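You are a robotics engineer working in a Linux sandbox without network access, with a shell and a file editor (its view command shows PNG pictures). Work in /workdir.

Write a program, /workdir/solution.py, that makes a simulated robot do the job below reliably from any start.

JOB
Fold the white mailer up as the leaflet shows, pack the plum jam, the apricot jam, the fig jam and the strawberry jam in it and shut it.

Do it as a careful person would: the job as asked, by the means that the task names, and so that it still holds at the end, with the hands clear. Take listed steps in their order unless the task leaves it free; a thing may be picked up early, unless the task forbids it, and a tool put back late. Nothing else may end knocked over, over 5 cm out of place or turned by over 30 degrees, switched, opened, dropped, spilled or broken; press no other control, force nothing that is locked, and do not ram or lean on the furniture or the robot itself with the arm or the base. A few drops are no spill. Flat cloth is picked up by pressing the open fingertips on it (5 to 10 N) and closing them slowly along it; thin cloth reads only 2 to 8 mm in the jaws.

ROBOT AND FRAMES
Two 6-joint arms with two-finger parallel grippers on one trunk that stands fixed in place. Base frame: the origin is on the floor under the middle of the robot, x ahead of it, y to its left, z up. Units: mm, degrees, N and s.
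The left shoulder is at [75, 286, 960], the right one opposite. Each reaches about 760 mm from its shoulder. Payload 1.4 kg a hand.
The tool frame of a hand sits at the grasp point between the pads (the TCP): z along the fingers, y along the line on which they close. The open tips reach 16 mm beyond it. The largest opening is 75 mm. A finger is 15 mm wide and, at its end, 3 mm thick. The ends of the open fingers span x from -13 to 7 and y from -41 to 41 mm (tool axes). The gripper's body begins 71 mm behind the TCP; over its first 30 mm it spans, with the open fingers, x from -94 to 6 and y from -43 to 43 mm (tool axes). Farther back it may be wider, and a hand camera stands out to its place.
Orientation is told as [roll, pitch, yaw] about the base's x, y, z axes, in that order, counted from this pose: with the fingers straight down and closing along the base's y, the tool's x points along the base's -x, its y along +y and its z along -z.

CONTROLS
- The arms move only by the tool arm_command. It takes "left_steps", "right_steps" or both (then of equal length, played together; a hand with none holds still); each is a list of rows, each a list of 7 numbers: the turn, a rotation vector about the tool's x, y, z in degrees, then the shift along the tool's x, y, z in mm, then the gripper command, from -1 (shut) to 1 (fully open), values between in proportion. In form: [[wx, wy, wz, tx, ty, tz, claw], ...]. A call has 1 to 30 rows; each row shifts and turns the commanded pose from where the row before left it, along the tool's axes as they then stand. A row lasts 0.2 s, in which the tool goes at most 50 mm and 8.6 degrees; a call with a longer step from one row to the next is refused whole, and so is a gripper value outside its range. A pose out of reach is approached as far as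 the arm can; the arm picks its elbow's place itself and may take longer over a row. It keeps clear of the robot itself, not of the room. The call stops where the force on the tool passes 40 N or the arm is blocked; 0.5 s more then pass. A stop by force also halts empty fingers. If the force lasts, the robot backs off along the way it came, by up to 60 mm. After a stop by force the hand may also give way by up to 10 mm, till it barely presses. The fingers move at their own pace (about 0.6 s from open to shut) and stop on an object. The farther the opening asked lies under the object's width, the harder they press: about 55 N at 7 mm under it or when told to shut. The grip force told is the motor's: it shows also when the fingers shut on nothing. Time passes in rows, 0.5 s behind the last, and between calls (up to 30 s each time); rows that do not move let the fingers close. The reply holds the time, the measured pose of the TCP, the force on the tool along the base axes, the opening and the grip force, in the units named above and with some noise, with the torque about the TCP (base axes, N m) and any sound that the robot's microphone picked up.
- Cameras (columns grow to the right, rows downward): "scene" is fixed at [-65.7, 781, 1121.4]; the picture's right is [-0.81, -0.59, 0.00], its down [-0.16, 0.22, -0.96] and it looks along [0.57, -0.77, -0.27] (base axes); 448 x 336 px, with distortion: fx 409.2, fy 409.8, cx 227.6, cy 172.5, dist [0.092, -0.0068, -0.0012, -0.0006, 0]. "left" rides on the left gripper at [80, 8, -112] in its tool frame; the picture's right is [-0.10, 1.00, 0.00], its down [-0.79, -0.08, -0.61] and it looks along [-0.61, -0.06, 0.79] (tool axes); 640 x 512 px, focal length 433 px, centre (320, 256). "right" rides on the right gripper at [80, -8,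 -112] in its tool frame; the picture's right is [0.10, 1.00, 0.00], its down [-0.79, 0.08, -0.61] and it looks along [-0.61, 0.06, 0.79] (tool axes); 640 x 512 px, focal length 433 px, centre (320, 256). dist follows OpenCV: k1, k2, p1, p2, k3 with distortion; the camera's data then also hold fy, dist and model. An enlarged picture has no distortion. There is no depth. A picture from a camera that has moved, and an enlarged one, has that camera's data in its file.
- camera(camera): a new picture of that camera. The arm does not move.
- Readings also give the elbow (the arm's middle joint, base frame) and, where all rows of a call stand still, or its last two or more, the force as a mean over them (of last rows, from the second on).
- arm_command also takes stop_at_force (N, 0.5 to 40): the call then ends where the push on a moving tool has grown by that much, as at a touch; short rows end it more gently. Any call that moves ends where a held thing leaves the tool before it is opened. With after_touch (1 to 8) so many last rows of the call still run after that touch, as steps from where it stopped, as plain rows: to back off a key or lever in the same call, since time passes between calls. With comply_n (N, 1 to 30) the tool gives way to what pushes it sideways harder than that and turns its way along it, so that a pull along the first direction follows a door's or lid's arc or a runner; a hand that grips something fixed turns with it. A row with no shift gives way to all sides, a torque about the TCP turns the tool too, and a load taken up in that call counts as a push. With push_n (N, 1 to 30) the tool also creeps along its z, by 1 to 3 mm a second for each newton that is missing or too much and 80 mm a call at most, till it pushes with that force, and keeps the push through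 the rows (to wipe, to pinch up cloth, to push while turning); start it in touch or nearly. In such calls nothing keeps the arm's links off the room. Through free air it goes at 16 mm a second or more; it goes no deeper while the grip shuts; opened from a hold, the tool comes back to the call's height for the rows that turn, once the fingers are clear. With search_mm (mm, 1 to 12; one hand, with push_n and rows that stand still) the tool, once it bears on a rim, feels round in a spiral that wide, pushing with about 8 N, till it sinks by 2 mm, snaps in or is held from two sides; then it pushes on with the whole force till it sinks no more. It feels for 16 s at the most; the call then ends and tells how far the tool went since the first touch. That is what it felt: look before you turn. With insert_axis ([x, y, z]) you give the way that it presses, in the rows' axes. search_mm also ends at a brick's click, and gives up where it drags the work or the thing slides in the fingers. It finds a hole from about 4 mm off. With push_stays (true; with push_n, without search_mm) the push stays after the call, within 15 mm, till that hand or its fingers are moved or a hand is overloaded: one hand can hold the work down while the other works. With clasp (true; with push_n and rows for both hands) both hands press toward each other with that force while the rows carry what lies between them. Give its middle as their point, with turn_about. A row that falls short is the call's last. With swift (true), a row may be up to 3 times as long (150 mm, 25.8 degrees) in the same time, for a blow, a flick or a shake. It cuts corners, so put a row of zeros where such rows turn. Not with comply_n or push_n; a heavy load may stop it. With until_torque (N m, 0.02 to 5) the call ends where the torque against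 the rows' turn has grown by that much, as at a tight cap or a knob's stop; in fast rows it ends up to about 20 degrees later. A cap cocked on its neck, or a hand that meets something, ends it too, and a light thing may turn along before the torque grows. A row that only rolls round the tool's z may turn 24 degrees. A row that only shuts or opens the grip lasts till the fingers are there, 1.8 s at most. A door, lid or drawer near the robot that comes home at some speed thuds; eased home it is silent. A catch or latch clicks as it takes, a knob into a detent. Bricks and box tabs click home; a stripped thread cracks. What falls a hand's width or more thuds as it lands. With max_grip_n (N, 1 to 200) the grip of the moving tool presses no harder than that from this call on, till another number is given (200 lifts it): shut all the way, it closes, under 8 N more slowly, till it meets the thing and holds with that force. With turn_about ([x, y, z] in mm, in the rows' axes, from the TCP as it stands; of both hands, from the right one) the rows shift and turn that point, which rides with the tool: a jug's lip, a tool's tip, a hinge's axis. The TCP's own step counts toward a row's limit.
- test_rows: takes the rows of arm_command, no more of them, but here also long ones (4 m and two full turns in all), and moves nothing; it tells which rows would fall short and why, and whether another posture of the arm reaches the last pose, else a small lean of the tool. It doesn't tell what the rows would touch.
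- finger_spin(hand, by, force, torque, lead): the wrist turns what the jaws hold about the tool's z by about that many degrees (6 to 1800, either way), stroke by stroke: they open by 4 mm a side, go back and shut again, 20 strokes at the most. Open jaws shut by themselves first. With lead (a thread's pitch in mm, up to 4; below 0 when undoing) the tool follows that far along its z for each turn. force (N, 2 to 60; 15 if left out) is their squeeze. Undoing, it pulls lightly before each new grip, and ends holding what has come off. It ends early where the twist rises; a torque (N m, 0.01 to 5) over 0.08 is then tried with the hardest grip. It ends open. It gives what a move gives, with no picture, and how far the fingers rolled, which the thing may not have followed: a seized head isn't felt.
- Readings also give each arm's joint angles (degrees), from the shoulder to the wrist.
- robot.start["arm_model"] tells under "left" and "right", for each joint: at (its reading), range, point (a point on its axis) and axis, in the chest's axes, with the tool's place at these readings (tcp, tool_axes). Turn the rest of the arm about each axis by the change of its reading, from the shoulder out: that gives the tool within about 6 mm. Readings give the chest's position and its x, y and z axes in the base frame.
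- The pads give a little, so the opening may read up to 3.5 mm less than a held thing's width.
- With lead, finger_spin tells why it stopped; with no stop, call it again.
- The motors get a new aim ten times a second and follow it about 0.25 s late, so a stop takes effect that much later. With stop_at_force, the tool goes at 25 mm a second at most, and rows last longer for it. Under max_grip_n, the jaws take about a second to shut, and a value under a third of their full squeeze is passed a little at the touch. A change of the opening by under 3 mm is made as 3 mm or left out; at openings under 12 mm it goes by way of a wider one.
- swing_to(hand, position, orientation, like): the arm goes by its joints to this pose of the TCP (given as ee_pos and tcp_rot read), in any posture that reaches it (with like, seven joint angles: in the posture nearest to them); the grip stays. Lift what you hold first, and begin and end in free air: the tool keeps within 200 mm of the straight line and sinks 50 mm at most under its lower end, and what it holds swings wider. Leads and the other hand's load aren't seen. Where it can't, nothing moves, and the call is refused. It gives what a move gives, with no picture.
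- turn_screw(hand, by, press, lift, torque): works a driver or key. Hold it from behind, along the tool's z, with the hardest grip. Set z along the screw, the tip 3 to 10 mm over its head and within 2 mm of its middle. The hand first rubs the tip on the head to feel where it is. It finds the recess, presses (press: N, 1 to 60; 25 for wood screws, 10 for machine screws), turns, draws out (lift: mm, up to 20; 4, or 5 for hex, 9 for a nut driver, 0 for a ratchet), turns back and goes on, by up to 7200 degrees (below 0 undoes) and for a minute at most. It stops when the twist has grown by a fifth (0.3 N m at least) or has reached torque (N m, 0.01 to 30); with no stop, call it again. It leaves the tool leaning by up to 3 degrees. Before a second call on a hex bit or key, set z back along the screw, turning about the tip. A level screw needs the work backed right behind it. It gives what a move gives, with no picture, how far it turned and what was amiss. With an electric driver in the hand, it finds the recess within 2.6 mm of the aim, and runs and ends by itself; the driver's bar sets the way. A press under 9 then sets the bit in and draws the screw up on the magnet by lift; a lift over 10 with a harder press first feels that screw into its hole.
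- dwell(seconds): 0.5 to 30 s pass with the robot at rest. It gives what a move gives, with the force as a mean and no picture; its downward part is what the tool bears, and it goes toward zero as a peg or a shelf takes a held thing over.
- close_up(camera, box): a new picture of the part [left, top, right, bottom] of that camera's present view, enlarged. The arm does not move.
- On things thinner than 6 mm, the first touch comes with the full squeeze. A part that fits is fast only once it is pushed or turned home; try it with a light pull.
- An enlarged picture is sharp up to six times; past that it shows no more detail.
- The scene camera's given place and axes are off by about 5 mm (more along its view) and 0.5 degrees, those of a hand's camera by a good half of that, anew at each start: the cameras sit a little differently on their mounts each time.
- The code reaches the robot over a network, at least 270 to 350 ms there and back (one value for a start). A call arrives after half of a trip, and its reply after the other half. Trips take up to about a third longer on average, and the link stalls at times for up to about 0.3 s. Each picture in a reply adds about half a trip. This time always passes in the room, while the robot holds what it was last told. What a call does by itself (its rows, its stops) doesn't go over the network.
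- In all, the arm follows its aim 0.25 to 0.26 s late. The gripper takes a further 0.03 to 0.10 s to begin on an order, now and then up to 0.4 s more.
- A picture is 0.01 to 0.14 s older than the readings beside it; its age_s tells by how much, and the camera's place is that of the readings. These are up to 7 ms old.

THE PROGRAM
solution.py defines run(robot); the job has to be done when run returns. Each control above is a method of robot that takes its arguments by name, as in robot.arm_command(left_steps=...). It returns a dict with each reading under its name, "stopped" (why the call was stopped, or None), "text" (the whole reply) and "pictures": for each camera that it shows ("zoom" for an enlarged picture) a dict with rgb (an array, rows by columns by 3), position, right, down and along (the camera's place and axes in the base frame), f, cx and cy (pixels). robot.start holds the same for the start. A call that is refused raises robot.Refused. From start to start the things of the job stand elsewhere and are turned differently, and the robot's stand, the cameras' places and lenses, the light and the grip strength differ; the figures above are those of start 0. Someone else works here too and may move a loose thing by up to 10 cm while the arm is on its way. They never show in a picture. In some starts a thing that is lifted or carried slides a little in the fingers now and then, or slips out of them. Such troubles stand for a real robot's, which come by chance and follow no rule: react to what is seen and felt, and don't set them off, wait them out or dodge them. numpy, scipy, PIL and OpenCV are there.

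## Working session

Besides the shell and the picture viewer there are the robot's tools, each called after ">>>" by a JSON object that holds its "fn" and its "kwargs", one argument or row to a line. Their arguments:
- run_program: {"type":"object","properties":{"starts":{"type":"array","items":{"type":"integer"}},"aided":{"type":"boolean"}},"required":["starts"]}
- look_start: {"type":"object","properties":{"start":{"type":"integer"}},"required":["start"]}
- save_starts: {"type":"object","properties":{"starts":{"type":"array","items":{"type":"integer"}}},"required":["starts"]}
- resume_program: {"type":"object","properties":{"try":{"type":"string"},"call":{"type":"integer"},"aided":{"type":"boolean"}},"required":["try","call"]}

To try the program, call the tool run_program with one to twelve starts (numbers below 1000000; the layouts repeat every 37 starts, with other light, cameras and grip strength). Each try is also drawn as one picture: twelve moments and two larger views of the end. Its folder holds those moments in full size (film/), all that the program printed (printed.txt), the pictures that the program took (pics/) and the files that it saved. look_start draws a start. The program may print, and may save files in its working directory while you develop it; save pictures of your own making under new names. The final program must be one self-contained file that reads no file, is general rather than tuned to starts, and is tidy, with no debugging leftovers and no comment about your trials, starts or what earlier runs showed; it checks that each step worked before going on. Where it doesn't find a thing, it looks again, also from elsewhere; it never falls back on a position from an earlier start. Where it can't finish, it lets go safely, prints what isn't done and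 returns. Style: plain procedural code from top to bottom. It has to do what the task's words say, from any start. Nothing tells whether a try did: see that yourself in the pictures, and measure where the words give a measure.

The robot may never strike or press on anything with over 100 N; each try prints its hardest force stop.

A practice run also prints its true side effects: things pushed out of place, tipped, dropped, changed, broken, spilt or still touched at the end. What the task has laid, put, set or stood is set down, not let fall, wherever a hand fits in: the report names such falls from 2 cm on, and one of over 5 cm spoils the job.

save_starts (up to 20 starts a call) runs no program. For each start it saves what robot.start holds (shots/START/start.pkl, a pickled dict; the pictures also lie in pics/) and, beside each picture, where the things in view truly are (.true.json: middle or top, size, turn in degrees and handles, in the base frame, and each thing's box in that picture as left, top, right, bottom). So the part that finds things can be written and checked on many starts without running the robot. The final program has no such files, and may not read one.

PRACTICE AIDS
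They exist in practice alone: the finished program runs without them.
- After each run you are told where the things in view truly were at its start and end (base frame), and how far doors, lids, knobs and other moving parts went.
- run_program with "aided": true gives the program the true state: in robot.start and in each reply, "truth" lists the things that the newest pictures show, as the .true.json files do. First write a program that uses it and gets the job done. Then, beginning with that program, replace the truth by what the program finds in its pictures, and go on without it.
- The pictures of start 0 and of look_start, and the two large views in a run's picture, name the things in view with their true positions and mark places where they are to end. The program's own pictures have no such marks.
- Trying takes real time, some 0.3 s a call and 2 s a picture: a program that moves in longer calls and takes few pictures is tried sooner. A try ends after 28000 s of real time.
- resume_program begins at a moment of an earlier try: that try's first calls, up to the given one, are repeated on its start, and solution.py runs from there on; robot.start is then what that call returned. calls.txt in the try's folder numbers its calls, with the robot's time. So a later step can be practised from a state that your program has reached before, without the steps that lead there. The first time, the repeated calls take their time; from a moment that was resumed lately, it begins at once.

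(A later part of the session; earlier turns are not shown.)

```bash
cd /workdir; cat src/d_move.py src/f_place.py
```

```text
# ---------------------------------------------------------------- moving

def aim(pose, grip, force=(0, 0, 0), off=(0, 0, TIP), shut=False):
    """A way point: the true pose, the opening, and the force to give there at a point of the tool.

    With shut the jaws are told to close all the way, and the opening is the one that they should stop at.
    """
    return SimpleNamespace(p=np.asarray(pose[0], float), R=pose[1], grip=grip, force=np.asarray(force, float),
                           off=np.asarray(off, float), shut=shut)


def at(point, axes, grip=0.0, finger=0, force=(0, 0, 0), shut=False):
    """A way point told in the mailer's frame: where the fingertips are, or the inner edge of one of them."""
    A = box_frame(S.x)[1]
    R = A @ axes
    off = [0, finger * (grip / 2 + 0.7), TIP]
    return aim((world(point) - R @ off, R), grip, A @ np.asarray(force, float), off, shut)


def on(panel, angles, point, axes, grip, force=(0, 0, 0), shut=False):
    """A way point that rides with a panel when the creases stand at these angles; told as for the flat blank."""
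    R, t = panel_frames({**folds(S.x), **angles})[panel]
    return at(t + R @ np.asarray(point, float), R @ axes, grip, 0, force, shut)


def shifted(point, shift):
    return aim((point.p + shift, point.R), point.grip, shut=point.shut)


def take_reading(reply):
    """Keeps a reply, and follows the way that each joint last moved and what that does to its play."""
    S.reading = reply
    S.clicked |= 'click' in reply['text']
    for hand in SIDE:
        q = read_joints(hand)
        kept = np.ones(len(S.x))
        kept[ARM[hand][PLAY]] = np.exp(-np.abs(q - S.joints[hand]) / 30)
        S.x = S.x * kept
        S.P = S.P * np.outer(kept, kept) + np.diag((1 - kept ** 2) * PLAY_SPREAD ** 2)
        S.way[hand] = np.clip(S.way[hand] + (q - S.joints[hand]) / 0.4, -1, 1)
        S.joints[hand] = q


def felt(hand):
    return np.linalg.norm(S.reading[hand + '_contact_force'])


def squeeze(hand):
    return S.reading[hand + '_finger_force']


def forget_aim(hand):
    """After a stop the commanded pose is no longer known, and is reckoned from the readings."""
    q = read_joints(hand)
    p, _, points, axes = chain(hand, q)
    load = torques(points, axes, p, S.reading[hand + '_contact_force']) + axes @ S.reading[hand + '_ft_torque']
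    S.command[hand], S.reckoned[hand] = chain(hand, q - MOTOR_GIVE * load)[:2], True
    S.aim[hand] = aim(true_pose(hand), S.aim[hand].grip, shut=S.aim[hand].shut)


def claw(point):
    return -1.0 if point.shut else float(np.clip(point.grip / 37.5 - 1, -1, 1))


def rows_through(hand, points):
    """Rows for arm_command, with the arm's errors and its give under each point's force allowed for."""
    rows, way, last = [], S.way[hand], joints_for(hand, S.aim[hand].p, S.aim[hand].R)[0]
    for point in points:
        q = joints_for(hand, point.p, point.R)[0]
        way, last = np.clip(way + (q - last) / 0.4, -1, 1), q
        give = np.degrees(torques(*chain(hand, q)[2:], point.p + point.R @ point.off, point.force) / JOINT_STIFFNESS)
        p, R = chain(hand, q - joint_error(S.x, hand, gravity(hand, q), way) + give + FRICTION_LAG * way)[:2]
        p0, R0 = S.command[hand]
        turn, shift = rot_vector(R0.T @ R), p - p0
        count = int(max(np.linalg.norm(turn) / 8.5, np.linalg.norm(shift) / 49)) + 1
        for k in range(count):
            rows.append([*(turn / count).tolist(), *((R0 @ rot(turn * k / count)).T @ shift / count).tolist(), claw(point)])
        S.command[hand], S.aim[hand] = (p, R), point
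    return rows


def between(last, points, step):
    """The way points with straight steps of at most this length filled in."""
    out = []
    for point in points:
        turn = rot_vector(last.R.T @ point.R)
        count = int(max(np.linalg.norm(point.p - last.p) / step, np.linalg.norm(turn) / min(7, step / 2),
                        np.linalg.norm(point.force - last.force) / 3)) + 1
        for share in np.arange(1, count + 1) / count:
            p, grip, force, off = (a + (b - a) * share for a, b in (
                (last.p, point.p), (last.grip, point.grip), (last.force, point.force), (last.off, point.off)))
            out.append(aim((p, last.R @ rot(turn * share)), grip, force, off, point.shut))
        last = point
    return out


def drive(ways, step=30.0, rest=1, grip_limit=None):
    """Takes one hand or both through their way points, with some rows of rest at the end.

    A hand that holds the mailer down takes up its push again after a stop. Card that comes out of the jaws is no
    reason to give up, as long as no jar is being carried.
    """
    ways = {hand: between(S.aim[hand], points, step) for hand, points in ways.items()}
    if min(margin(hand, point.p, point.R) for hand, points in ways.items() for point in points) < -1:
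        raise Upset('a way point is out of reach')
    count = max(map(len, ways.values())) + rest
    ways = {hand: points + points[-1:] * (count - len(points)) for hand, points in ways.items()}
    done = 0
    while done < count:
        for hand, point in S.holding.items():
            if hand not in ways and S.aim[hand] is not point:
                take_reading(S.robot.arm_command(**{hand + '_steps': rows_through(hand, [point])}))
        rows = {hand + '_steps': rows_through(hand, points[done:done + 24])[:30] for hand, points in ways.items()}
        length = max(map(len, rows.values()))
        for own in rows.values():
            own += [[0.0] * 6 + own[-1][6:]] * (length - len(own))
        take_reading(S.robot.arm_command(**rows, **({'max_grip_n': grip_limit} if grip_limit else {})))
        if not S.reading['stopped'] and 'out of reach' not in S.reading['text']:
            done += 24
            continue
        for hand in SIDE:
            forget_aim(hand)
        row = re.search(r'stopped in row (\d+).*left the tool', S.reading['text'])
        if S.carrying or not row:
            raise Upset('the arm was stopped')
        done += max(int(row[1]) - 1, 1)


def move(hand, points, step=30.0, rest=1, grip_limit=None):
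    drive({hand: points}, step, rest, grip_limit)


def set_jaws(hand, opening, grip_limit=200, shut=False, rows=4):
    """Moves the jaws alone."""
    last = S.aim[hand]
    S.aim[hand] = aim((last.p, last.R), opening, last.force, last.off, shut)
    take_reading(S.robot.arm_command(**{hand + '_steps': [[0.0] * 6 + [claw(S.aim[hand])]] * rows}, max_grip_n=grip_limit))


# ---------------------------------------------------------------- choosing postures and ways

def card_points(x):
    return on_panels(panel_poses(x), SPOTS[:, 0].astype(int), np.c_[SPOTS[:, 1:], np.zeros(len(SPOTS))])


def bulks(hand, points):
    return np.vstack([bulk(hand, point.p, point.R, point.grip) for point in points])


def to_things(points):
    """How far these points are from the robot's stand, the leaflet beyond the blank, the tray and the jars."""
    height = points[:, 2] - TABLE
    gaps = [np.maximum(points[:, 0] - 130, height - 130), S.far + 0.3 * height - points[:, 0]]
    if S.tray is not None:
        gaps.append(np.maximum(np.abs((points - S.tray[0]) @ S.tray[1])[:, :2].max(axis=1) - 90, height - 12))
    gaps += [np.maximum(np.linalg.norm(points[:, :2] - jar, axis=1) - 28, height - 56) for jar in S.jars]
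    return np.min(gaps, axis=0)


def room(hand, point, card, other=None, first=FINGERS):
    """The room that the hand has at a way point. The fingers may touch the card unless first is 0.

    Where the hand presses down, how far that is from the table's edge counts as room too.
    """
    balls = bulk(hand, point.p, point.R, point.grip)
    places, gaps = balls[:, :3], to_things(balls[:, :3])
    gaps[first:] = np.min([gaps[first:], places[first:, 2] - TABLE - 2, cdist(places[first:], card).min(axis=1)], axis=0)
    if other is not None:
        gaps = np.minimum(gaps, (cdist(places, other[:, :3]) - other[:, 3]).min(axis=1) - 32)
    pressing = [point.p[0] + point.R[0] @ [point.off[0], s * point.grip / 2, point.off[2]] - S.edge for s in (1, -1) if point.force[2] < -10]
    return min([np.min(gaps - balls[:, 3]), *pressing])


def easiest(hand, point, options, keys, other=None, further=lambda P: []):
    """Plans a stroke: of the (cost, option) pairs it takes the one whose key way points are best reached and have room.

    point(option, ...) makes the stroke's way points; keys and further list some, given that function with the option
    filled in. At the further ones the card will have moved. A score of 14 is the best; under 0 the stroke may well fail.
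    """
    card, best = card_points(S.x), (-15.0, 0, options[0][1])
    for cost, option in sorted(options, key=lambda pair: pair[0]):
        if 14 - cost <= best[0]:
            break
        P, reach, tight = partial(point, option), 14, 0
        checks = [(key, card) for key in keys(P)] + [(key, [[0, 0, 0]]) for key in further(P)]
        for key, _ in checks:
            spare = margin(hand, key.p, key.R)
            reach = min(reach, spare - 3 * max(4 - spare, 0))
            if reach - cost <= best[0]:
                break
        for key, obstacle in checks:
            if reach + tight - cost <= best[0]:
                break
            tight = min(tight, room(hand, key, obstacle, other) - 8)
        if reach + tight - cost > best[0]:
            best = (reach + tight - cost, cost, option)
    P = partial(point, best[2])
    return SimpleNamespace(hand=hand, score=best[0] + 0.6 * best[1], option=best[2], point=P, bulk=bulks(hand, keys(P) + further(P)))


def other_hand(hand):
    return bulks(OTHER[hand], [S.aim[OTHER[hand]]])


def swing(hand, start, end):
    """Way points that turn the joints evenly from one way point to another."""
    first, last = joints_for(hand, start.p, start.R)[0], joints_for(hand, end.p, end.R)[0]
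    count = int(np.abs(last - first).max() / 5) + 1
    return [aim(chain(hand, q)[:2], end.grip, shut=end.shut) for q in np.linspace(first, last, count + 1)[1:-1]] + [end]


def go(hand, point, rest=1):
    """Goes through free air to a way point, by as high a way as it takes to keep clear."""
    start, card, other, ways = S.aim[hand], card_points(S.x), other_hand(hand), []
    need = min(20, *(room(hand, end, card, other, 0) - 2 for end in (start, point)))
    for lift in (0, 40, 80, 130):
        ends = [shifted(end, UP * min(lift, max(TABLE + 90 + lift - end.p[2], 0))) for end in (start, point)]
        if lift == 0 or min(margin(hand, end.p, end.R) for end in ends) > 0:
            way = [ends[0], *swing(hand, *ends), point] if lift else swing(hand, start, point)
            ways.append((min(room(hand, step, card, other, 0) for step in way), way))
            if ways[-1][0] >= need:
                break
    move(hand, max(ways, key=lambda pair: pair[0])[1], rest=rest)
    if S.reckoned[hand]:
        p, R = S.command[hand]
        like = np.insert(joints_for(hand, p, R)[0], 2, 0)
        try:
            take_reading(S.robot.swing_to(hand=hand, position=p.tolist(), orientation=roll_pitch_yaw(R).tolist(), like=like.tolist()))
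            S.reckoned[hand] = False
        except S.robot.Refused:
            pass


def park(hand):
    s = SIDE[hand]
    point = aim((np.array([290, 470 * s, 980]), tool_axes(10 * s)), 75)
    if np.linalg.norm(S.aim[hand].p - point.p) > 30:
        go(hand, point)


def withdraw(hand):
    """Lets go of whatever the hand is at, and draws it back along its fingers and up."""
    S.holding.pop(hand, None)
    for _ in range(3):
        last = S.aim[hand] = aim(true_pose(hand), gap(hand))
        if last.p[2] > TABLE + 165:
            return
        eased = aim((last.p + 2 * UP, last.R), min(last.grip + 16, 75))
        back = shifted(eased, 35 * UP - 35 * last.R[:, 2])
        high = shifted(back, UP * max(TABLE + 170 - back.p[2], 0))
        try:
            return move(hand, [eased] * 4 + [point for point in (back, high) if margin(hand, point.p, point.R) > 0], 12, 1, 200)
        except Upset:
            pass


# ---------------------------------------------------------------- trying again, and putting the mailer where a stroke can be done

# The flaps that can be raised from flat: a point on the crease, the way that the flap lies from there, and its depth.
FLAPS = {('wing', 1): ((186, 76.7), 90, 51.8), ('wing', -1): ((186, -76.7), -90, 51.8), 'tuck': ((231, 0), 0, 56),
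         'front': ((-57.5, 0), 180, 62.5), ('inner', 1): ((0, 158), 90, 58), ('inner', -1): ((0, -158), -90, 58)}
WINGS = [('wing', 1), ('wing', -1)]


def clear_hands():
    for hand in sorted(SIDE, key=lambda hand: hand in S.holding):
        withdraw(hand)


def recover():
    """After an upset: lets go, and sees how things stand."""
    doubt(BOX, (10, 10, 4))
    for hand in SIDE:
        try:
            clear_hands()
            return survey(hand, [name for name in CREASES if spread(name) > 20])
        except Upset:
            pass
    locate([S.x[BOX[:2]], *LIKELY])


def until(done, stroke, what, tries=4):
    """Repeats a stroke, which is told the number of the try, till its work is seen to be done."""
    for attempt in range(tries):
        if done():
            return
        try:
            stroke(attempt)
        except Upset:
            recover()
    if not done():
        raise Unfinished(what)


def moved_with(points, place):
    """Where points that ride with the mailer come to when it is put at this place: x, y and azimuth."""
    return (points - box_frame(S.x)[0]) @ rot((place[2] - S.x[BOX[2]]) * UP).T + [*place[:2], TABLE]


def leeway(card, place, inset):
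    """How far the mailer would be from other things at this place, and from coming within inset of the table's edge."""
    return min(to_things(moved_with(card, place)).min(), place[0] - S.edge - inset + 8)


def route(target):
    """Places for the mailer on its way to the target, bulging out where the straight way is not clear."""
    start, card, routes = S.x[BOX], card_points(S.x), []
    way = np.array([*(target - start)[:2], wrapped(target[2] - start[2])])
    shares = np.linspace(0, 1, int(max(abs(way[2]) / 8, np.linalg.norm(way[:2]) / 30)) + 3)[:, None]
    for bulge in ((0, 0), (0, 40), (-40, 0), (40, 0), (-40, 50), (40, 50), (0, 90), (-50, 100), (50, 100)):
        places = start + shares * way + sin(180 * shares) * [*bulge, 0]
        routes.append((min(5, *(leeway(card, place, 30) for place in places[1:-1])) - np.hypot(*bulge) / 50, places))
    return max(routes, key=lambda pair: pair[0])[1]


def handles():
    """The flaps that stand firmly enough to drag the mailer by."""
    names = ['front'] if fold('back') > 20 else [*WINGS, 'front', 'tuck']
    return [name for name in names if 55 < fold(name) < 115]


def plan_slide(shift):
    def point(option, z=0, force=0, share=0):
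        spot, yaw, lean = option
        azimuth = outward('left', world([*spot, 0])) - S.x[BOX[2]] + yaw
        result = at([*spot, CARD + z], tool_axes(azimuth, azimuth, lean), 70, 0, [0, 0, -force])
        result.p += share * shift
        return result

    options = [(abs(yaw) / 20 + abs(lean - 15) / 8 + np.hypot(spot[0] - 50, spot[1]) / 40, (spot, yaw, lean))
               for spot in product((50, 0, -35), (0, 45, -45)) for yaw in (0, -30, 30) for lean in (5, 15, 25, 35)]
    return easiest('left', point, options, lambda P: [P(0, 14), P(90)], further=lambda P: [P(0, 14, 1), P(90, 0, 1)])


def slide(target):
    """Presses the open fingertips on the flat blank and slides it toward a place; it follows them most of the way."""
    shift = np.array([*(target - S.x[BOX[:2]]), 0])
    P = plan_slide(shift).point
    approach('left', lambda: P(90))
    move('left', [P(12), P(-1), P(0, 14)], 15, 2)
    way = [P(0, 14, 1), P(4, 0, 1), P(90, 0, 1)]
    S.x[BOX] += 0.7 * shift
    doubt(BOX, (30, 30, 10))
    move('left', way, 10)
    survey('left')


def plan_drag(hand, name, places):
    """Plans a drag through these places, or only through the first ones if the hand cannot follow so far."""
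    crease, out, _ = FLAPS[name]

    def point(option, z=0, grip=2, shut=False, place=None):
        flip, slant, _ = option
        result = at([*crease, 22 + z], rot(slant * heading(out)) @ tool_axes(out + 90 * flip), grip, shut=shut)
        if place is not None:
            result.p, result.R = moved_with(result.p, place), rot((place[2] - S.x[BOX[2]]) * UP) @ result.R
        return result

    counts = {max(int(len(places) * share), 2) for share in (1, 0.75, 0.5, 0.3)}
    options = [(20 * (1 - count / len(places)) + abs(slant) / 6, (flip, slant, count))
               for flip in (1, -1) for slant in range(-36, 37, 6) for count in counts]
    return easiest(hand, point, options, lambda P: [P(0, 44), P(65, 44)],
                   further=lambda P: [P(z, place=place) for place in places[P.args[0][2] - 1:0:-2] for z in (0, 65)])


def drag(target):
    """Drags the mailer by a standing flap toward a place, as far as one grip allows."""
    places = route(target)
    plan = max((plan_drag(hand, name, places) for hand in SIDE for name in handles()),
               key=lambda plan: plan.score + 3 * (plan.hand == 'left'))
    hand, P, places = plan.hand, plan.point, places[1:plan.option[2]]
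    approach(hand, lambda: P(65, 44))
    move(hand, [P(0, 44)], 15)
    move(hand, [P(shut=True)], 15, 5, 30)
    if gap(hand) < 1.2:
        raise Upset('the jaws missed the flap')
    doubt(BOX, (30, 30, 10))
    move(hand, [P(2, shut=True, place=place) for place in places], 12, 2)
    S.x[BOX] = places[-1]
    move(hand, [P(), P(0, 40), P(0, 40), P(65, 44)], 15, 2, 200)
    check(hand, {})


def better_place(usual, planner, inset):
    """A place near the usual one at which the planner's strokes score well, or None if the present one will do."""
    x, card = S.x, card_points(S.x)
    usual = np.array([max(usual[0], S.edge + inset), *usual[1:]])

    def remoteness(place):
        return np.linalg.norm(np.array([*(place - usual)[:2], wrapped(place[2] - usual[2])]) / [45, 55, 18])

    def merit(place):
        S.x = x.copy()
        S.x[BOX] = place
        score = min(planner().score, 11)
        S.x = x
        return score - remoteness(place)

    best, target = merit(x[BOX]) + 2.5 + min(leeway(card, x[BOX], inset), 0), None
    for steps in (product(range(-120, 121, 30), range(-120, 161, 40), range(-60, 61, 15)), product((-15, 0, 15), (-20, 0, 20), (-7, 0, 7))):
        for place in sorted((usual if target is None else target) + np.array(list(steps)), key=remoteness):
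            if 11 - remoteness(place) > best and remoteness(place) < max(6 - best / 2, 3) and leeway(card, place, inset) >= 7:
                best, target = max((best, target), (merit(place), place), key=lambda pair: pair[0])
    return target


def placed_for(usual, planner, inset=45):
    """The planner's plan, after the mailer has been dragged to a better place for it if need be."""
    for _ in range(4):
        target = better_place(usual, planner, inset) if handles() else None
        if target is None:
            break
        drag(target)
    plan = planner()
    if plan.score <= -15:
        raise Upset('a stroke cannot be reached')
    return plan
```

```bash
cd /workdir; cat src/g_fold.py
```

```text
# ---------------------------------------------------------------- creasing flaps that lie flat
# A crease keeps about 0.6 of what it is bent beyond 14 degrees, so a flap has to go far past upright to stay upright.

def plan_jaws(hand, name, keys):
    """Plans a stroke in which one fingertip pins the card inside a crease while the jaws tilt about it."""
    crease, out, _ = FLAPS[name]
    way = heading(out)

    def point(option, inside, tilt, grip, z=0, press=0, shut=False, share=1):
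        flip, slant = option
        aside = {'tuck': -30 * flip, 'front': -30}.get(name, 0)
        pivot = np.array([crease[0], crease[1] + aside, CARD + z + 4 * abs(sin(slant))]) - inside * way
        axes = rot(tilt * heading(out - 90)) @ rot(slant * way) @ tool_axes(out + 90 * flip)
        result = at(pivot, axes, grip, flip, [0, 0, -press], shut)
        result.off[1] *= share
        return result

    options = [(abs(slant) / 6, (flip, slant)) for flip in (1, -1) for slant in range(-35, 36, 5)]
    return easiest(hand, point, options, lambda P: [P(*key) for key in keys])


def plan_lift(hand, name):
    depth, tilt = FLAPS[name][2], 46 if name[0] == 'inner' else 54
    plan = plan_jaws(hand, name, [(65 - depth, -6, 75, 0, 16), (7, -6, 75, 70), (7, tilt, depth), (7, tilt, 75, 8)])
    plan.tilt = tilt
    return plan


def lift_flap(plan, name, attempt):
    """Hooks the free edge of a flat flap with one fingertip and swings it up, so that it keeps standing off the table."""
    hand, J, (crease, out, depth) = plan.hand, plan.point, FLAPS[name]
    bias, press = ((-2.6, 16), (-4, 16), (-3.2, 20), (-5, 18), (-1.5, 16))[attempt % 5]
    wide, near = 65 - depth, depth + 5

    def hooked(angle, force):
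        return J(inside, bias + angle, np.hypot(span - (depth - 1) * (1 - cos(angle)), (depth - 1) * sin(angle)), 0, force, True)

    approach(hand, lambda: J(wide, -6, 75, 70))
    doubt(FOLD[name], 25)
    move(hand, [J(wide, -6, 75, 20), J(wide, -6, 75, 5), J(wide, -6, 75, 3.5, 4, share=-1)], 12, 0, 9)
    for sweep in (15, 22):
        move(hand, [J(sweep, -6, near, 3, 4, share=-1)] * 2, 12, 1)
        inside = near / 2 - (fingertips(hand) - world([*crease, 0])) @ heading(S.x[BOX[2]] + out)
        if inside > 6:
            break
    move(hand, [J(inside, bias, near, -1, press, share=0.4)] * 2, 12, 0)
    span, tilt = gap(hand), bias + 14
    move(hand, [hooked(angle, press) for angle in (0, 0, 0.7, 1.5, 2.2, 3, 4, 6, 9, 14)], 10)
    if gap(hand) > depth - 8 and squeeze(hand) > 3:
        inside, span, tilt = inside + gap(hand) - span, gap(hand), plan.tilt
        move(hand, [hooked(angle, 20) for angle in np.linspace(16, tilt - bias, 8)], 10, 2, 12)
    span = gap(hand)
    move(hand, [J(inside, tilt, span, 3), J(inside, tilt, min(span + 14, 75), 4), J(inside, tilt, 75, 8), J(inside - 4, tilt / 2, 75, 30),
                J(inside - 4, 0, 75, 70)], 10, 2, 200)
    check(hand, {name: 0.45 * tilt * (span > depth - 12)})


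def plan_fold(hand, name, angle):
    depth = FLAPS[name][2]
    inside = 69 - depth * cos(angle)
    return plan_jaws(hand, name, [(inside, -1, 75, 0, 18), (inside, -1, 75, depth * sin(angle) + 45), (inside, 54, 50), (inside, 54, 8)])


def fold_flap(plan, name):
    """Gets a fingertip behind a flap that stands off the table and shuts the jaws over it.

    The tuck flap is folded less than the others: its spring against the front wall is what keeps the lid shut.
    """
    hand, J, depth, start = plan.hand, plan.point, FLAPS[name][2], fold(name)
    inside, height = 69 - depth * cos(start), depth * sin(start)
    most = 54 if name != 'tuck' else 47 if start < 50 else 49
    last_grip = 7 if name != 'tuck' else inside * cos(most) + 4.5
    approach(hand, lambda: J(inside, -1, 75, height + 45))
    doubt(FOLD[name], 35)
    arc = []
    for angle in np.arange(start + 2, 170, 4):
        edge = np.array([inside + depth * cos(angle), depth * sin(angle)])
        reach = np.sqrt(max(edge @ edge - height ** 2, 100))
        tilt = np.degrees(np.arctan2(edge[1], edge[0]) - np.arctan2(height, reach))
        if tilt > most:
            break
        arc.append(J(inside, tilt, min(reach - 4, 75), 0, 20))
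    move(hand, [J(inside, -1, 75, 15), J(inside, -1, 75, -2), J(inside, 1, 75, 0, 18)] + [J(inside, 1, 66, 0, 18)] * 2 + arc, 12, 0, 10)
    move(hand, [J(inside, most, grip, 0, 17) for grip in np.linspace(max(reach - 6, last_grip), last_grip, 12)], 10, 3, 200)
    move(hand, [J(inside, most, last_grip + 23, 0, 10), J(inside, most - 15, 60, 0, 4), J(inside, 20, 75, 4), J(inside, 0, 75, 85)], 10, 2)
    check(hand, {name: 23 + most})


def plan_press(hand, name):
    depth = FLAPS[name][2]
    inside = min(depth + 6, 68 - depth * cos(fold(name)))
    plan = plan_jaws(hand, name, [(inside, 0, 75, 0, 16), (inside, 0, 75, depth + 30), (inside, 25, inside), (inside, 34, 36)])
    plan.inside = inside
    return plan


def press_flap(plan, name):
    """Presses a standing flap down nearly flat on its panel, after which it stays upright."""
    hand, J, depth, inside = plan.hand, plan.point, FLAPS[name][2], plan.inside
    approach(hand, lambda: J(inside, 0, 75, depth + 30))
    doubt(FOLD[name], 25)
    move(hand, [J(inside, 0, 75, 15), J(inside, 0, 75, -2), J(inside, 3, 75, 0, 16)], 12)
    arc = [J(inside, 12, inside + 8, 0, 18), J(inside, 25, inside + 2, 0, 20)]
    for angle in np.linspace(125, 168, 9):
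        radius = np.interp(angle, [125, 170], [0.6 * inside, depth - 11])
        du, dz = inside + radius * cos(angle) + 2 * sin(angle), radius * sin(angle) - 2 * cos(angle) - 1.4
        arc.append(J(inside, np.degrees(np.arctan2(dz, du)), np.hypot(du, dz) - 1, 0, 24, share=angle <= 140))
    move(hand, arc, 10, 4)
    move(hand, [J(inside, 30, 35, 0, 14), J(inside, 25, inside, 0, 6), J(inside, 8, 75, 2), J(inside - 5, 0, 75, depth + 35)], 14, 2)
    S.pressed.add(name)
    check(hand, {name: 92})


def next_stroke(hand, name, attempt):
    """The planner and the stroke that take a flap one step further."""
    if fold(name) < 13:
        return lambda: plan_lift(hand, name), partial(lift_flap, name=name, attempt=attempt)
    if fold(name) < 60 or name not in WINGS:
        return lambda: plan_fold(hand, name, fold(name)), partial(fold_flap, name=name)
    return lambda: plan_press(hand, name), partial(press_flap, name=name)


def raise_handle(attempt):
    """Works on the flap that is best within reach, to drag the blank by. If none is, slides the blank nearer."""
    def merit(choice):
        score = min(next_stroke(*choice, attempt)[0]().score, plan_fold(*choice, 25).score, 9)
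        return score + 6 * (fold(choice[1]) >= 13) + 2 * (choice[0] == 'left') + 2 * (choice[1] in WINGS)

    choice = max(product(SIDE, [*WINGS, 'front', 'tuck']), key=merit)
    if merit(choice) < 4:
        return slide(np.array([max(365, S.edge + 45), 195]))
    planner, stroke = next_stroke(*choice, attempt)
    stroke(planner())


def raise_flap(name, least, usual):
    """Works on a flap till it stays at this angle or more; a wing also till it has been pressed."""
    def stroke(attempt):
        planner, work = next_stroke('left', name, attempt)
        work(placed_for(usual, planner))

    until(lambda: fold(name) >= least and (name in S.pressed or name not in WINGS), stroke, 'a flap could not be raised', 10)


def crease_flaps():
    """Creases what cannot be backed up later: the lid's wings and tuck, and the inner walls."""
    until(handles, raise_handle, 'no flap could be raised', 12)
    for name in sorted(WINGS, key=fold, reverse=True):
        raise_flap(name, 84, (365, 195, 12))
    for name in (('inner', 1), ('inner', -1)):
        raise_flap(name, 13, (385, 200, 8))
    raise_flap('tuck', 60, (360, 185, 62))


# ---------------------------------------------------------------- the front and the back wall

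def plan_hold(hand, options, grip, press, worker):
    """Plans how a hand presses the floor down with its fingertips, clear of the working hand."""
    def point(option, z=0, force=0):
        return at([*option[0], CARD + z], tool_axes(*option[1:]), grip, 0, [0, 0, -force])

    plan = easiest(hand, point, options, lambda P: [P(0, press), P(100)], worker)
    plan.press = press
    return plan


def hold_down(plan):
    hand, P = plan.hand, plan.point
    approach(hand, lambda: P(100))
    move(hand, [P(12), P(-2), P(0, plan.press)], 15)
    S.holding[hand] = S.aim[hand]


def with_holder(plan, holder):
    plan.holder, plan.score = holder, min(plan.score, holder.score + 3)
    return plan


def let_go(hand):
    """Lifts the holding hand straight up."""
    point = S.holding.pop(hand)
    move(hand, [shifted(point, 4 * UP), shifted(point, 100 * UP)], 15)


def plan_front_wall():
    def point(option, angle, force=0, up=0):
        place = [-57.5 - 48 * cos(angle) - 2 * sin(angle), -25, 1.4 + 48 * sin(angle) - 1.4 * cos(angle) + up]
        return at(place, tool_axes(*option), 0, 0, [force * sin(angle), 0, force * cos(angle)])

    options = [(abs(lean - 25) / 4 + toward / 10, (yaw, toward, lean)) for yaw in (90, 0, -90) for toward in (0, 15, 30, 45) for lean in (15, 25, 35)]
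    plan = easiest('right', point, options, lambda P: [P(50, up=60), P(50), P(110), P(165)])
    azimuth = outward('left', world([60, 50, 0])) - S.x[BOX[2]]
    options = [(lean / 8 + abs(yaw) / 30 + abs(toward) / 30 + cost, (spot, azimuth + yaw, azimuth + toward, lean))
               for cost, spot in ((0, (42, 55)), (1, (85, 50))) for yaw in range(-90, 91, 30) for toward in range(-60, 61, 30) for lean in (10, 20, 30, 40)]
    return with_holder(plan, plan_hold('left', options, 0, 20, plan.bulk))


def raise_front_wall(_):
    """Presses the front wall far inward, so that it stays upright; that bends its ears back."""
    plan = placed_for((390, 160, 22), plan_front_wall)
    P = plan.point
    hold_down(plan.holder)
    approach('right', lambda: P(50, up=60))
    doubt(FOLD['front'], 25)
    for s in (1, -1):
        expect(FOLD['front ear', s], -40, 15)
    move('right', [P(50), P(75, 1), P(100, 3), P(120, 4), P(135, 5)], 12)
    for angle, force in ((145, 6), (153, 8), (160, 10), (163, 13), (163, 16)):
        move('right', [P(angle, force)], 6, 4)
    move('right', [P(163, 16)] * 6 + [P(150, 3), P(120), P(90), P(60), P(60, up=60)], 12, 2)
    let_go('left')
    check('right', {'front': 95})


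# How the back wall is swung over by the left wing: its angle, the lid's slope, how far the wrist leads that slope,
# and the push along u and z. The lead bends the lid's crease early, or wall and lid would jam in a straight line.
BACK_SWING = [(0, 0, 0, 0, 0), (10, 10, 0, 0, 1), (20, 20, 0, 0, 1), (30, 26, 0, -1, 1), (45, 33, 2, -3, 1), (60, 30, 6, -6, 1),
              (75, 22, 11, -9, 1), (90, 15, 14, -11, 0), (105, 14, 10, -9, -2), (120, 19, 3, -7, -5), (135, 26, 0, -6, -9),
              (148, 32, 0, -4, -12), (160, 36, 0, -2, -15), (166, 38, 0, -1, -18)]


def wing_point(option, s, angles, out=28, grip=2, shut=False, force=(0, 0, 0)):
    """A way point with the jaws astride a wing, the fingertips so far out from its crease."""
    flip, slant = option
    return on(('wing', s), angles, [182, s * (76.7 + out), 0], rot(slant * UP) @ tool_axes(flip, -90 * s, 90), grip, force, shut)


def plan_back_wall():
    def point(option, back, slope, wing=45, lead=0, **more):
        result = wing_point(option, 1, {'back': back, 'lid': slope - back, ('wing', 1): wing}, **more)
        result.R = rot(lead * heading(S.x[BOX[2]] + 90)) @ result.R
        return result

    start = (fold('back'), fold('back') + fold('lid'), fold(('wing', 1)))
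    plan = easiest('left', point, [(abs(slant - 10) / 2, (0, slant)) for slant in (10, 5, 15, 20)], lambda P: [P(*start, out=100, grip=40), P(*start)],
                   further=lambda P: [P(*stage[:2], lead=stage[2]) for stage in BACK_SWING[1::3]] + [P(86, 11, 72, out=95, grip=44)])
    options = [((lean - 30) / 4, ((-23, -5), 0, 0, lean)) for lean in (30, 34, 38, 42)]
    return with_holder(plan, plan_hold('right', options, 70, 22, plan.bulk))


def raise_back_wall(_):
    """Holds the lid by its left wing and drives the back wall far inward with it, so that the wall stays upright."""
    plan = placed_for((390, 160, 22), plan_back_wall)
    G, wing = plan.point, ('wing', 1)
    hold_down(plan.holder)
    holder = S.holding['right']
    start = (fold('back'), fold('back') + fold('lid'), fold(wing))
    approach('left', lambda: G(*start, out=100, grip=40))
    move('left', [G(*start, grip=40)], 15)
    move('left', [G(*start, shut=True)], 10, 3, 200)
    if gap('left') < 1.2:
        raise Upset('the jaws missed the wing')
    doubt([FOLD['back'], FOLD['lid'], FOLD[wing]], 35)
    for s in (1, -1):
        expect(FOLD['back ear', s], -38, 15)
    stages = [stage for stage in BACK_SWING if stage[0] >= start[0]]
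    for part in (stages[:-8], stages[-8:-4], stages[-4:-1], stages[-1:] * 8):
        if part:
            braced = aim((holder.p, holder.R), holder.grip, holder.force - part[-1][3] * heading(S.x[BOX[2]]))
            way = [G(back, slope, lead=lead, shut=True, force=(du, 0, dz)) for back, slope, lead, du, dz in part]
            drive({'left': way, 'right': [braced]}, 12)
            if np.linalg.norm(true_pose('left')[0] - S.aim['left'].p) > 34:
                raise Upset('the back wall has jammed')
    back_up = [G(back, slope, shut=True) for back, slope in ((150, 36), (135, 36), (120, 32), (100, 22))] + [G(86, 11, 68, shut=True)]
    drive({'left': back_up, 'right': [holder]}, 12)
    move('left', [G(86, 11, 72, grip=44)] * 2 + [G(86, 11, 76, out=95, grip=44)], 12, 2)
    let_go('right')
    for name, angle in (('back', 84), ('lid', -74), (wing, 69), ('front', 81)):
        expect(FOLD[name], angle, 8)
    survey('left', ['back', 'lid'])


# ---------------------------------------------------------------- the sides

def plan_ear(hand, wall):
    """Plans how one fingertip sweeps an ear in round the wall's end and the jaws pinch it to the wall."""
    s, k, name = SIDE[hand], 1 if wall == 'back' else -1, (wall + ' ear', SIDE[hand])

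    def point(option, du, dv, grip, low=0, force=(0, 0), up=0):
        flip, yaw, roll, lean = option
        z = 33 - 21 * low
        axes = rot([0, 12 * k * low, 0]) @ tool_axes(90 * s * flip + yaw, -90 * s + yaw, lean - (16 if flip > 0 else 2) * low) @ rot(roll * UP)
        place = [k * (57.5 + z * cos(fold(wall)) / sin(fold(wall)) + du), s * (84.8 + dv), z + up]
        return at(place, axes, grip, k * s * flip, [k * force[0], s * force[1], 0])

    behind = max(52 * sin(-fold(name)), 0) + 14
    options = [(abs(yaw) / 4 + abs(roll) / 4 + abs(lean - 44) / 3, (flip, yaw, roll, lean))
               for flip in (1, -1) for yaw in range(-15, 16, 5) for roll in (-10, -5, 0, 5, 10) for lean in (36, 40, 44, 48)]
    plan = easiest(hand, point, options, lambda P: [P(behind, 55, 15, 1, up=20), P(behind, 26, 15, 1), P(-20, 28, 40, 1), P(-33, 2, 54),
                                                    P(-26, -22, 44), P(-9, -22, 10), P(-30, 60, 54, up=60)])
    plan.name = name
    return plan


def fold_ear(plan):
    hand, P = plan.hand, plan.point

    def swept(angle, grip, force=0.0, low=0.0, radius=33):
        return P(3 * cos(angle) - radius * sin(angle), radius * cos(angle) + 2 * sin(angle), grip, low, (-force * cos(angle), -force * sin(angle)))

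    approach(hand, lambda: P(-30, 60, 54, up=70))
    behind = max(52 * sin(-fold(plan.name)), 0) + 14
    doubt(FOLD[plan.name], 40)
    move(hand, [P(behind, 60, 15, 1, up=70), P(behind, 55, 15, 1, up=20), P(behind, 26, 15, 1)], 15)
    move(hand, [P(8, 32, 20, 1, (-3, 0))] + [swept(angle, grip, 3, 1, 35) for angle, grip in ((15, 28), (30, 36), (45, 44))], 10)
    move(hand, [swept(angle, grip, 3 + angle / 40, low) for angle, grip, low in ((60, 50, 0.6), (75, 54, 0.25), (90, 54, 0))], 10)
    move(hand, [swept(angle, grip, 3 + angle / 30) for angle, grip in ((105, 51), (120, 45), (133, 38))], 8)
    move(hand, [P(-20, -22, 25, 0, (0, -5)), P(-14, -22, 17, 0, (0, -3)), P(-9, -22, 11, 0, (0, -2))], 6, 3)
    move(hand, [P(-22, -22, 36), swept(120, 50), swept(90, 54), swept(65, 54, radius=36), P(-30, 60, 54, up=20), P(-30, 60, 54, up=70)], 10, 2)
    check(hand, {plan.name: 92})


def wall_point(s, slant, v, z, grip, lean=0, force=(0, 0), u=36, finger=-1):
    """A way point at a side wall with the jaws across it, told for the fingertip nearer the middle; the hand comes from the front."""
    return at([u, s * v, z], rot([-s * lean, 0, 0]) @ tool_axes(0, 0, slant), grip, finger * s, [0, s * force[0], force[1]])


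def palm_point(s, z, grip, u=36, press=0, shut=False):
    """The jaws astride the rolled side wall, so slanted that the palm between them bears on its top."""
    point = wall_point(s, 50, 89 - grip, z, grip, 0, (0, -press), u)
    point.off, point.shut = np.array([6, 0, -66.0]), shut
    return point


def plan_roll(hand):
    s = SIDE[hand]
    keys = [(230, 5, 0, 15), (195, 25, 0, 30), (150, 80, 0, 45), (92, 100, 0, 45), (56, 80, 50, 40), (52, 52, 42, 18), (77, 24, 14),
            (170, 110, 60, 30)]
    return easiest(hand, partial(wall_point, s), [(abs(slant - 25) / 5, slant) for slant in range(10, 41, 5)],
                   lambda P: [P(*key) for key in keys], further=lambda P: [palm_point(s, 18, 10, press=25), palm_point(s, 90, 36, 0)])


def roll_over(plan):
    """Swings the outer wall up and rolls the inner wall over the ears, till the jaws are astride both."""
    hand, P, outer = plan.hand, plan.point, ('outer', SIDE[plan.hand])
    approach(hand, lambda: P(170, 110, 60, 30))
    start = fold(outer)
    doubt([FOLD[name, SIDE[hand]] for name in ('outer', 'top', 'inner')], 35)
    if start < 20:
        move(hand, [P(230, 50, 0, 15), P(230, 12, 0, 15), P(230, 5, 0, 15)], 15, 2)
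        move(hand, [P(212, 5, 0, 20), P(206, 6, 0, 22)], 8)
        arc = [P(88.2 + radius * cos(angle), radius * sin(angle), 0, lean, (-sin(angle), cos(angle))) for angle, radius, lean in (
            (8, 114, 26), (14, 110, 32), (22, 104, 38), (30, 100, 45), (45, 100, 45), (60, 100, 45), (75, 100, 45), (88, 100, 45))]
        move(hand, arc[:3], 8)
        move(hand, arc[3:] + [P(70, 90, 40, 45, (-2, -1))], 10, 0)
    else:
        move(hand, [P(175, 60, 75, 48, finger=1), P(160, 30, 75, 48, finger=1)], 15)
        move(hand, [P(90.2 + 45 * cos(angle), 45 * sin(angle) - 2, 75, 48, finger=1) for angle in np.linspace(max(start - 12, 25), 88, 6)], 10)
    move(hand, [P(*key) for key in ((56, 80, 50, 40, (-2, -2)), (50, 68, 48, 30, (-2, -3)), (52, 52, 42, 18, (-2, -3)),
                                    (58, 36, 36, 10, (-2, -2)), (64, 26, 29, 5, (-2, -1)))], 8)
    move(hand, [P(71, 28, 20), P(76, 33, 13), P(77, 36, 11)], 4, 2)


def latch(hand):
    """Pinches the rolled wall and presses on its top till the tabs click into the floor.

    Where the tabs have caught on the floor short of their slots, the jaws comb the inner wall up to free them.
    """
    W = partial(palm_point, SIDE[hand])
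    for u in (33, 28, 37, 25, 33, 30):
        if S.clicked:
            break
        move(hand, [W(30, 13, u)], 6, 2)
        set_jaws(hand, 9.5, 9, True, 8)
        if gap(hand) > 10.4:
            move(hand, [W(30, 22, u), W(24, 22, u)], 6, 2, 200)
            move(hand, [W(30, 15, u), W(40, 9.5, u, shut=True)], 3, 5, 12)
        try:
            for press, wiggle in ((4, 0), (10, 0), (16, -3), (21, 3), (25, -3), (28, 3), (30, -3), (30, 3)):
                move(hand, [W(19, 9.5, u + wiggle, press, True)], 5, 2, 4.5)
                if S.clicked or felt(hand) > 32:
                    break
        except Upset:
            pass
        set_jaws(hand, 14)
    move(hand, [W(22, 14, 30), W(24, 20, 30), W(26, 30, 30), W(45, 36, 20), W(90, 36, 0)], 10)


def plan_wall_grip(hand, worker):
    """Plans how a hand holds the mailer by the finished side wall, tilted a little to keep the other side down."""
    def point(slant, back, grip, shut=False):
        result = wall_point(SIDE[hand], slant, 85, 26 + back * cos(slant), grip, -1.5, (0, -4 * shut), 25 - back * sin(slant), 0)
        result.shut = shut
        return result

    return easiest(hand, point, [(abs(slant - 42) / 5, slant) for slant in range(22, 51, 4)], lambda P: [P(90, 36)], worker, lambda P: [P(0, 10)])


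def grip_wall(plan):
    hand, P = plan.hand, plan.point
    approach(hand, lambda: P(90, 36))
    move(hand, [P(0, 36)], 12)
    move(hand, [P(0, 9, True)], 12, 5, 25)
    if not 5 < gap(hand) < 14:
        raise Upset('the jaws missed the side wall')
    S.holding[hand] = S.aim[hand]


def plan_side(hand):
    plans = [plan_roll(hand)]
    for wall in ('back', 'front'):
        if plans[-1].score <= -15:
            return plans[-1]
        plans.append(plan_ear(hand, wall))
    plan = SimpleNamespace(score=min(plan.score for plan in plans), bulk=np.vstack([plan.bulk for plan in plans]))
    if hand == 'left':
        return with_holder(plan, plan_wall_grip('right', plan.bulk))
    options = [(abs(lean - 25) / 8 + abs(yaw) / 10, ((0, v), flip + yaw, yaw - 90, lean))
               for v in (62, 50) for flip in (90, -90) for yaw in (0, -15, 15, -30, 30) for lean in (5, 15, 25, 35, 42)]
    return with_holder(plan, plan_hold('left', options, 50, 22, plan.bulk))


def close_side(hand, _):
    """Folds the two ears of the hand's own side in and locks the side wall over them, while the other hand holds the mailer."""
    s, other = SIDE[hand], OTHER[hand]
    holder = placed_for((390, 150, 10) if s > 0 else (390, 195, 0), lambda: plan_side(hand), 30).holder
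    (grip_wall if s > 0 else hold_down)(holder)
    for _ in range(5):
        walls = [wall for wall in ('front', 'back') if fold((wall + ' ear', s)) < 84]
        if not walls or fold(('outer', s)) > 20:
            break
        fold_ear(plan_ear(hand, walls[0]))
    else:
        raise Upset('an ear does not stay in')
    S.clicked = False
    roll_over(plan_roll(hand))
    latch(hand)
    clicked, parts = S.clicked, ['front', 'back', *((part, s) for part in ('front ear', 'back ear', 'outer', 'top', 'inner'))]
    for name in parts if clicked else ():
        expect(FOLD[name], 90, 1)
    for name, sprung in (('outer', 45), ('top', 37), ('inner', 75)) if not clicked else ():
        expect(FOLD[name, s], sprung, 20)
    park(hand)
    if s > 0:
        S.holding.pop(other)
        move(other, [holder.point(0, 36)] * 3 + [holder.point(90, 36)], 12, 1, 200)
    else:
        let_go(other)
    check(other, {('outer', s): fold(('outer', s))})
    if clicked and fold(('outer', s)) > 82:
        for name in parts:
            expect(FOLD[name], 90, 0)
            S.locked.add(name)


def fold_up():
    crease_flaps()
    raise_flap('front', 64, (360, 185, 62))
    until(lambda: fold('front') > 81, raise_front_wall, 'the front wall does not stay up')
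    until(lambda: fold('back') > 74, raise_back_wall, 'the back wall does not stay up')
    for hand in ('right', 'left'):
        until(lambda: ('outer', SIDE[hand]) in S.locked, partial(close_side, hand), f'the {hand} side wall is not locked')
```

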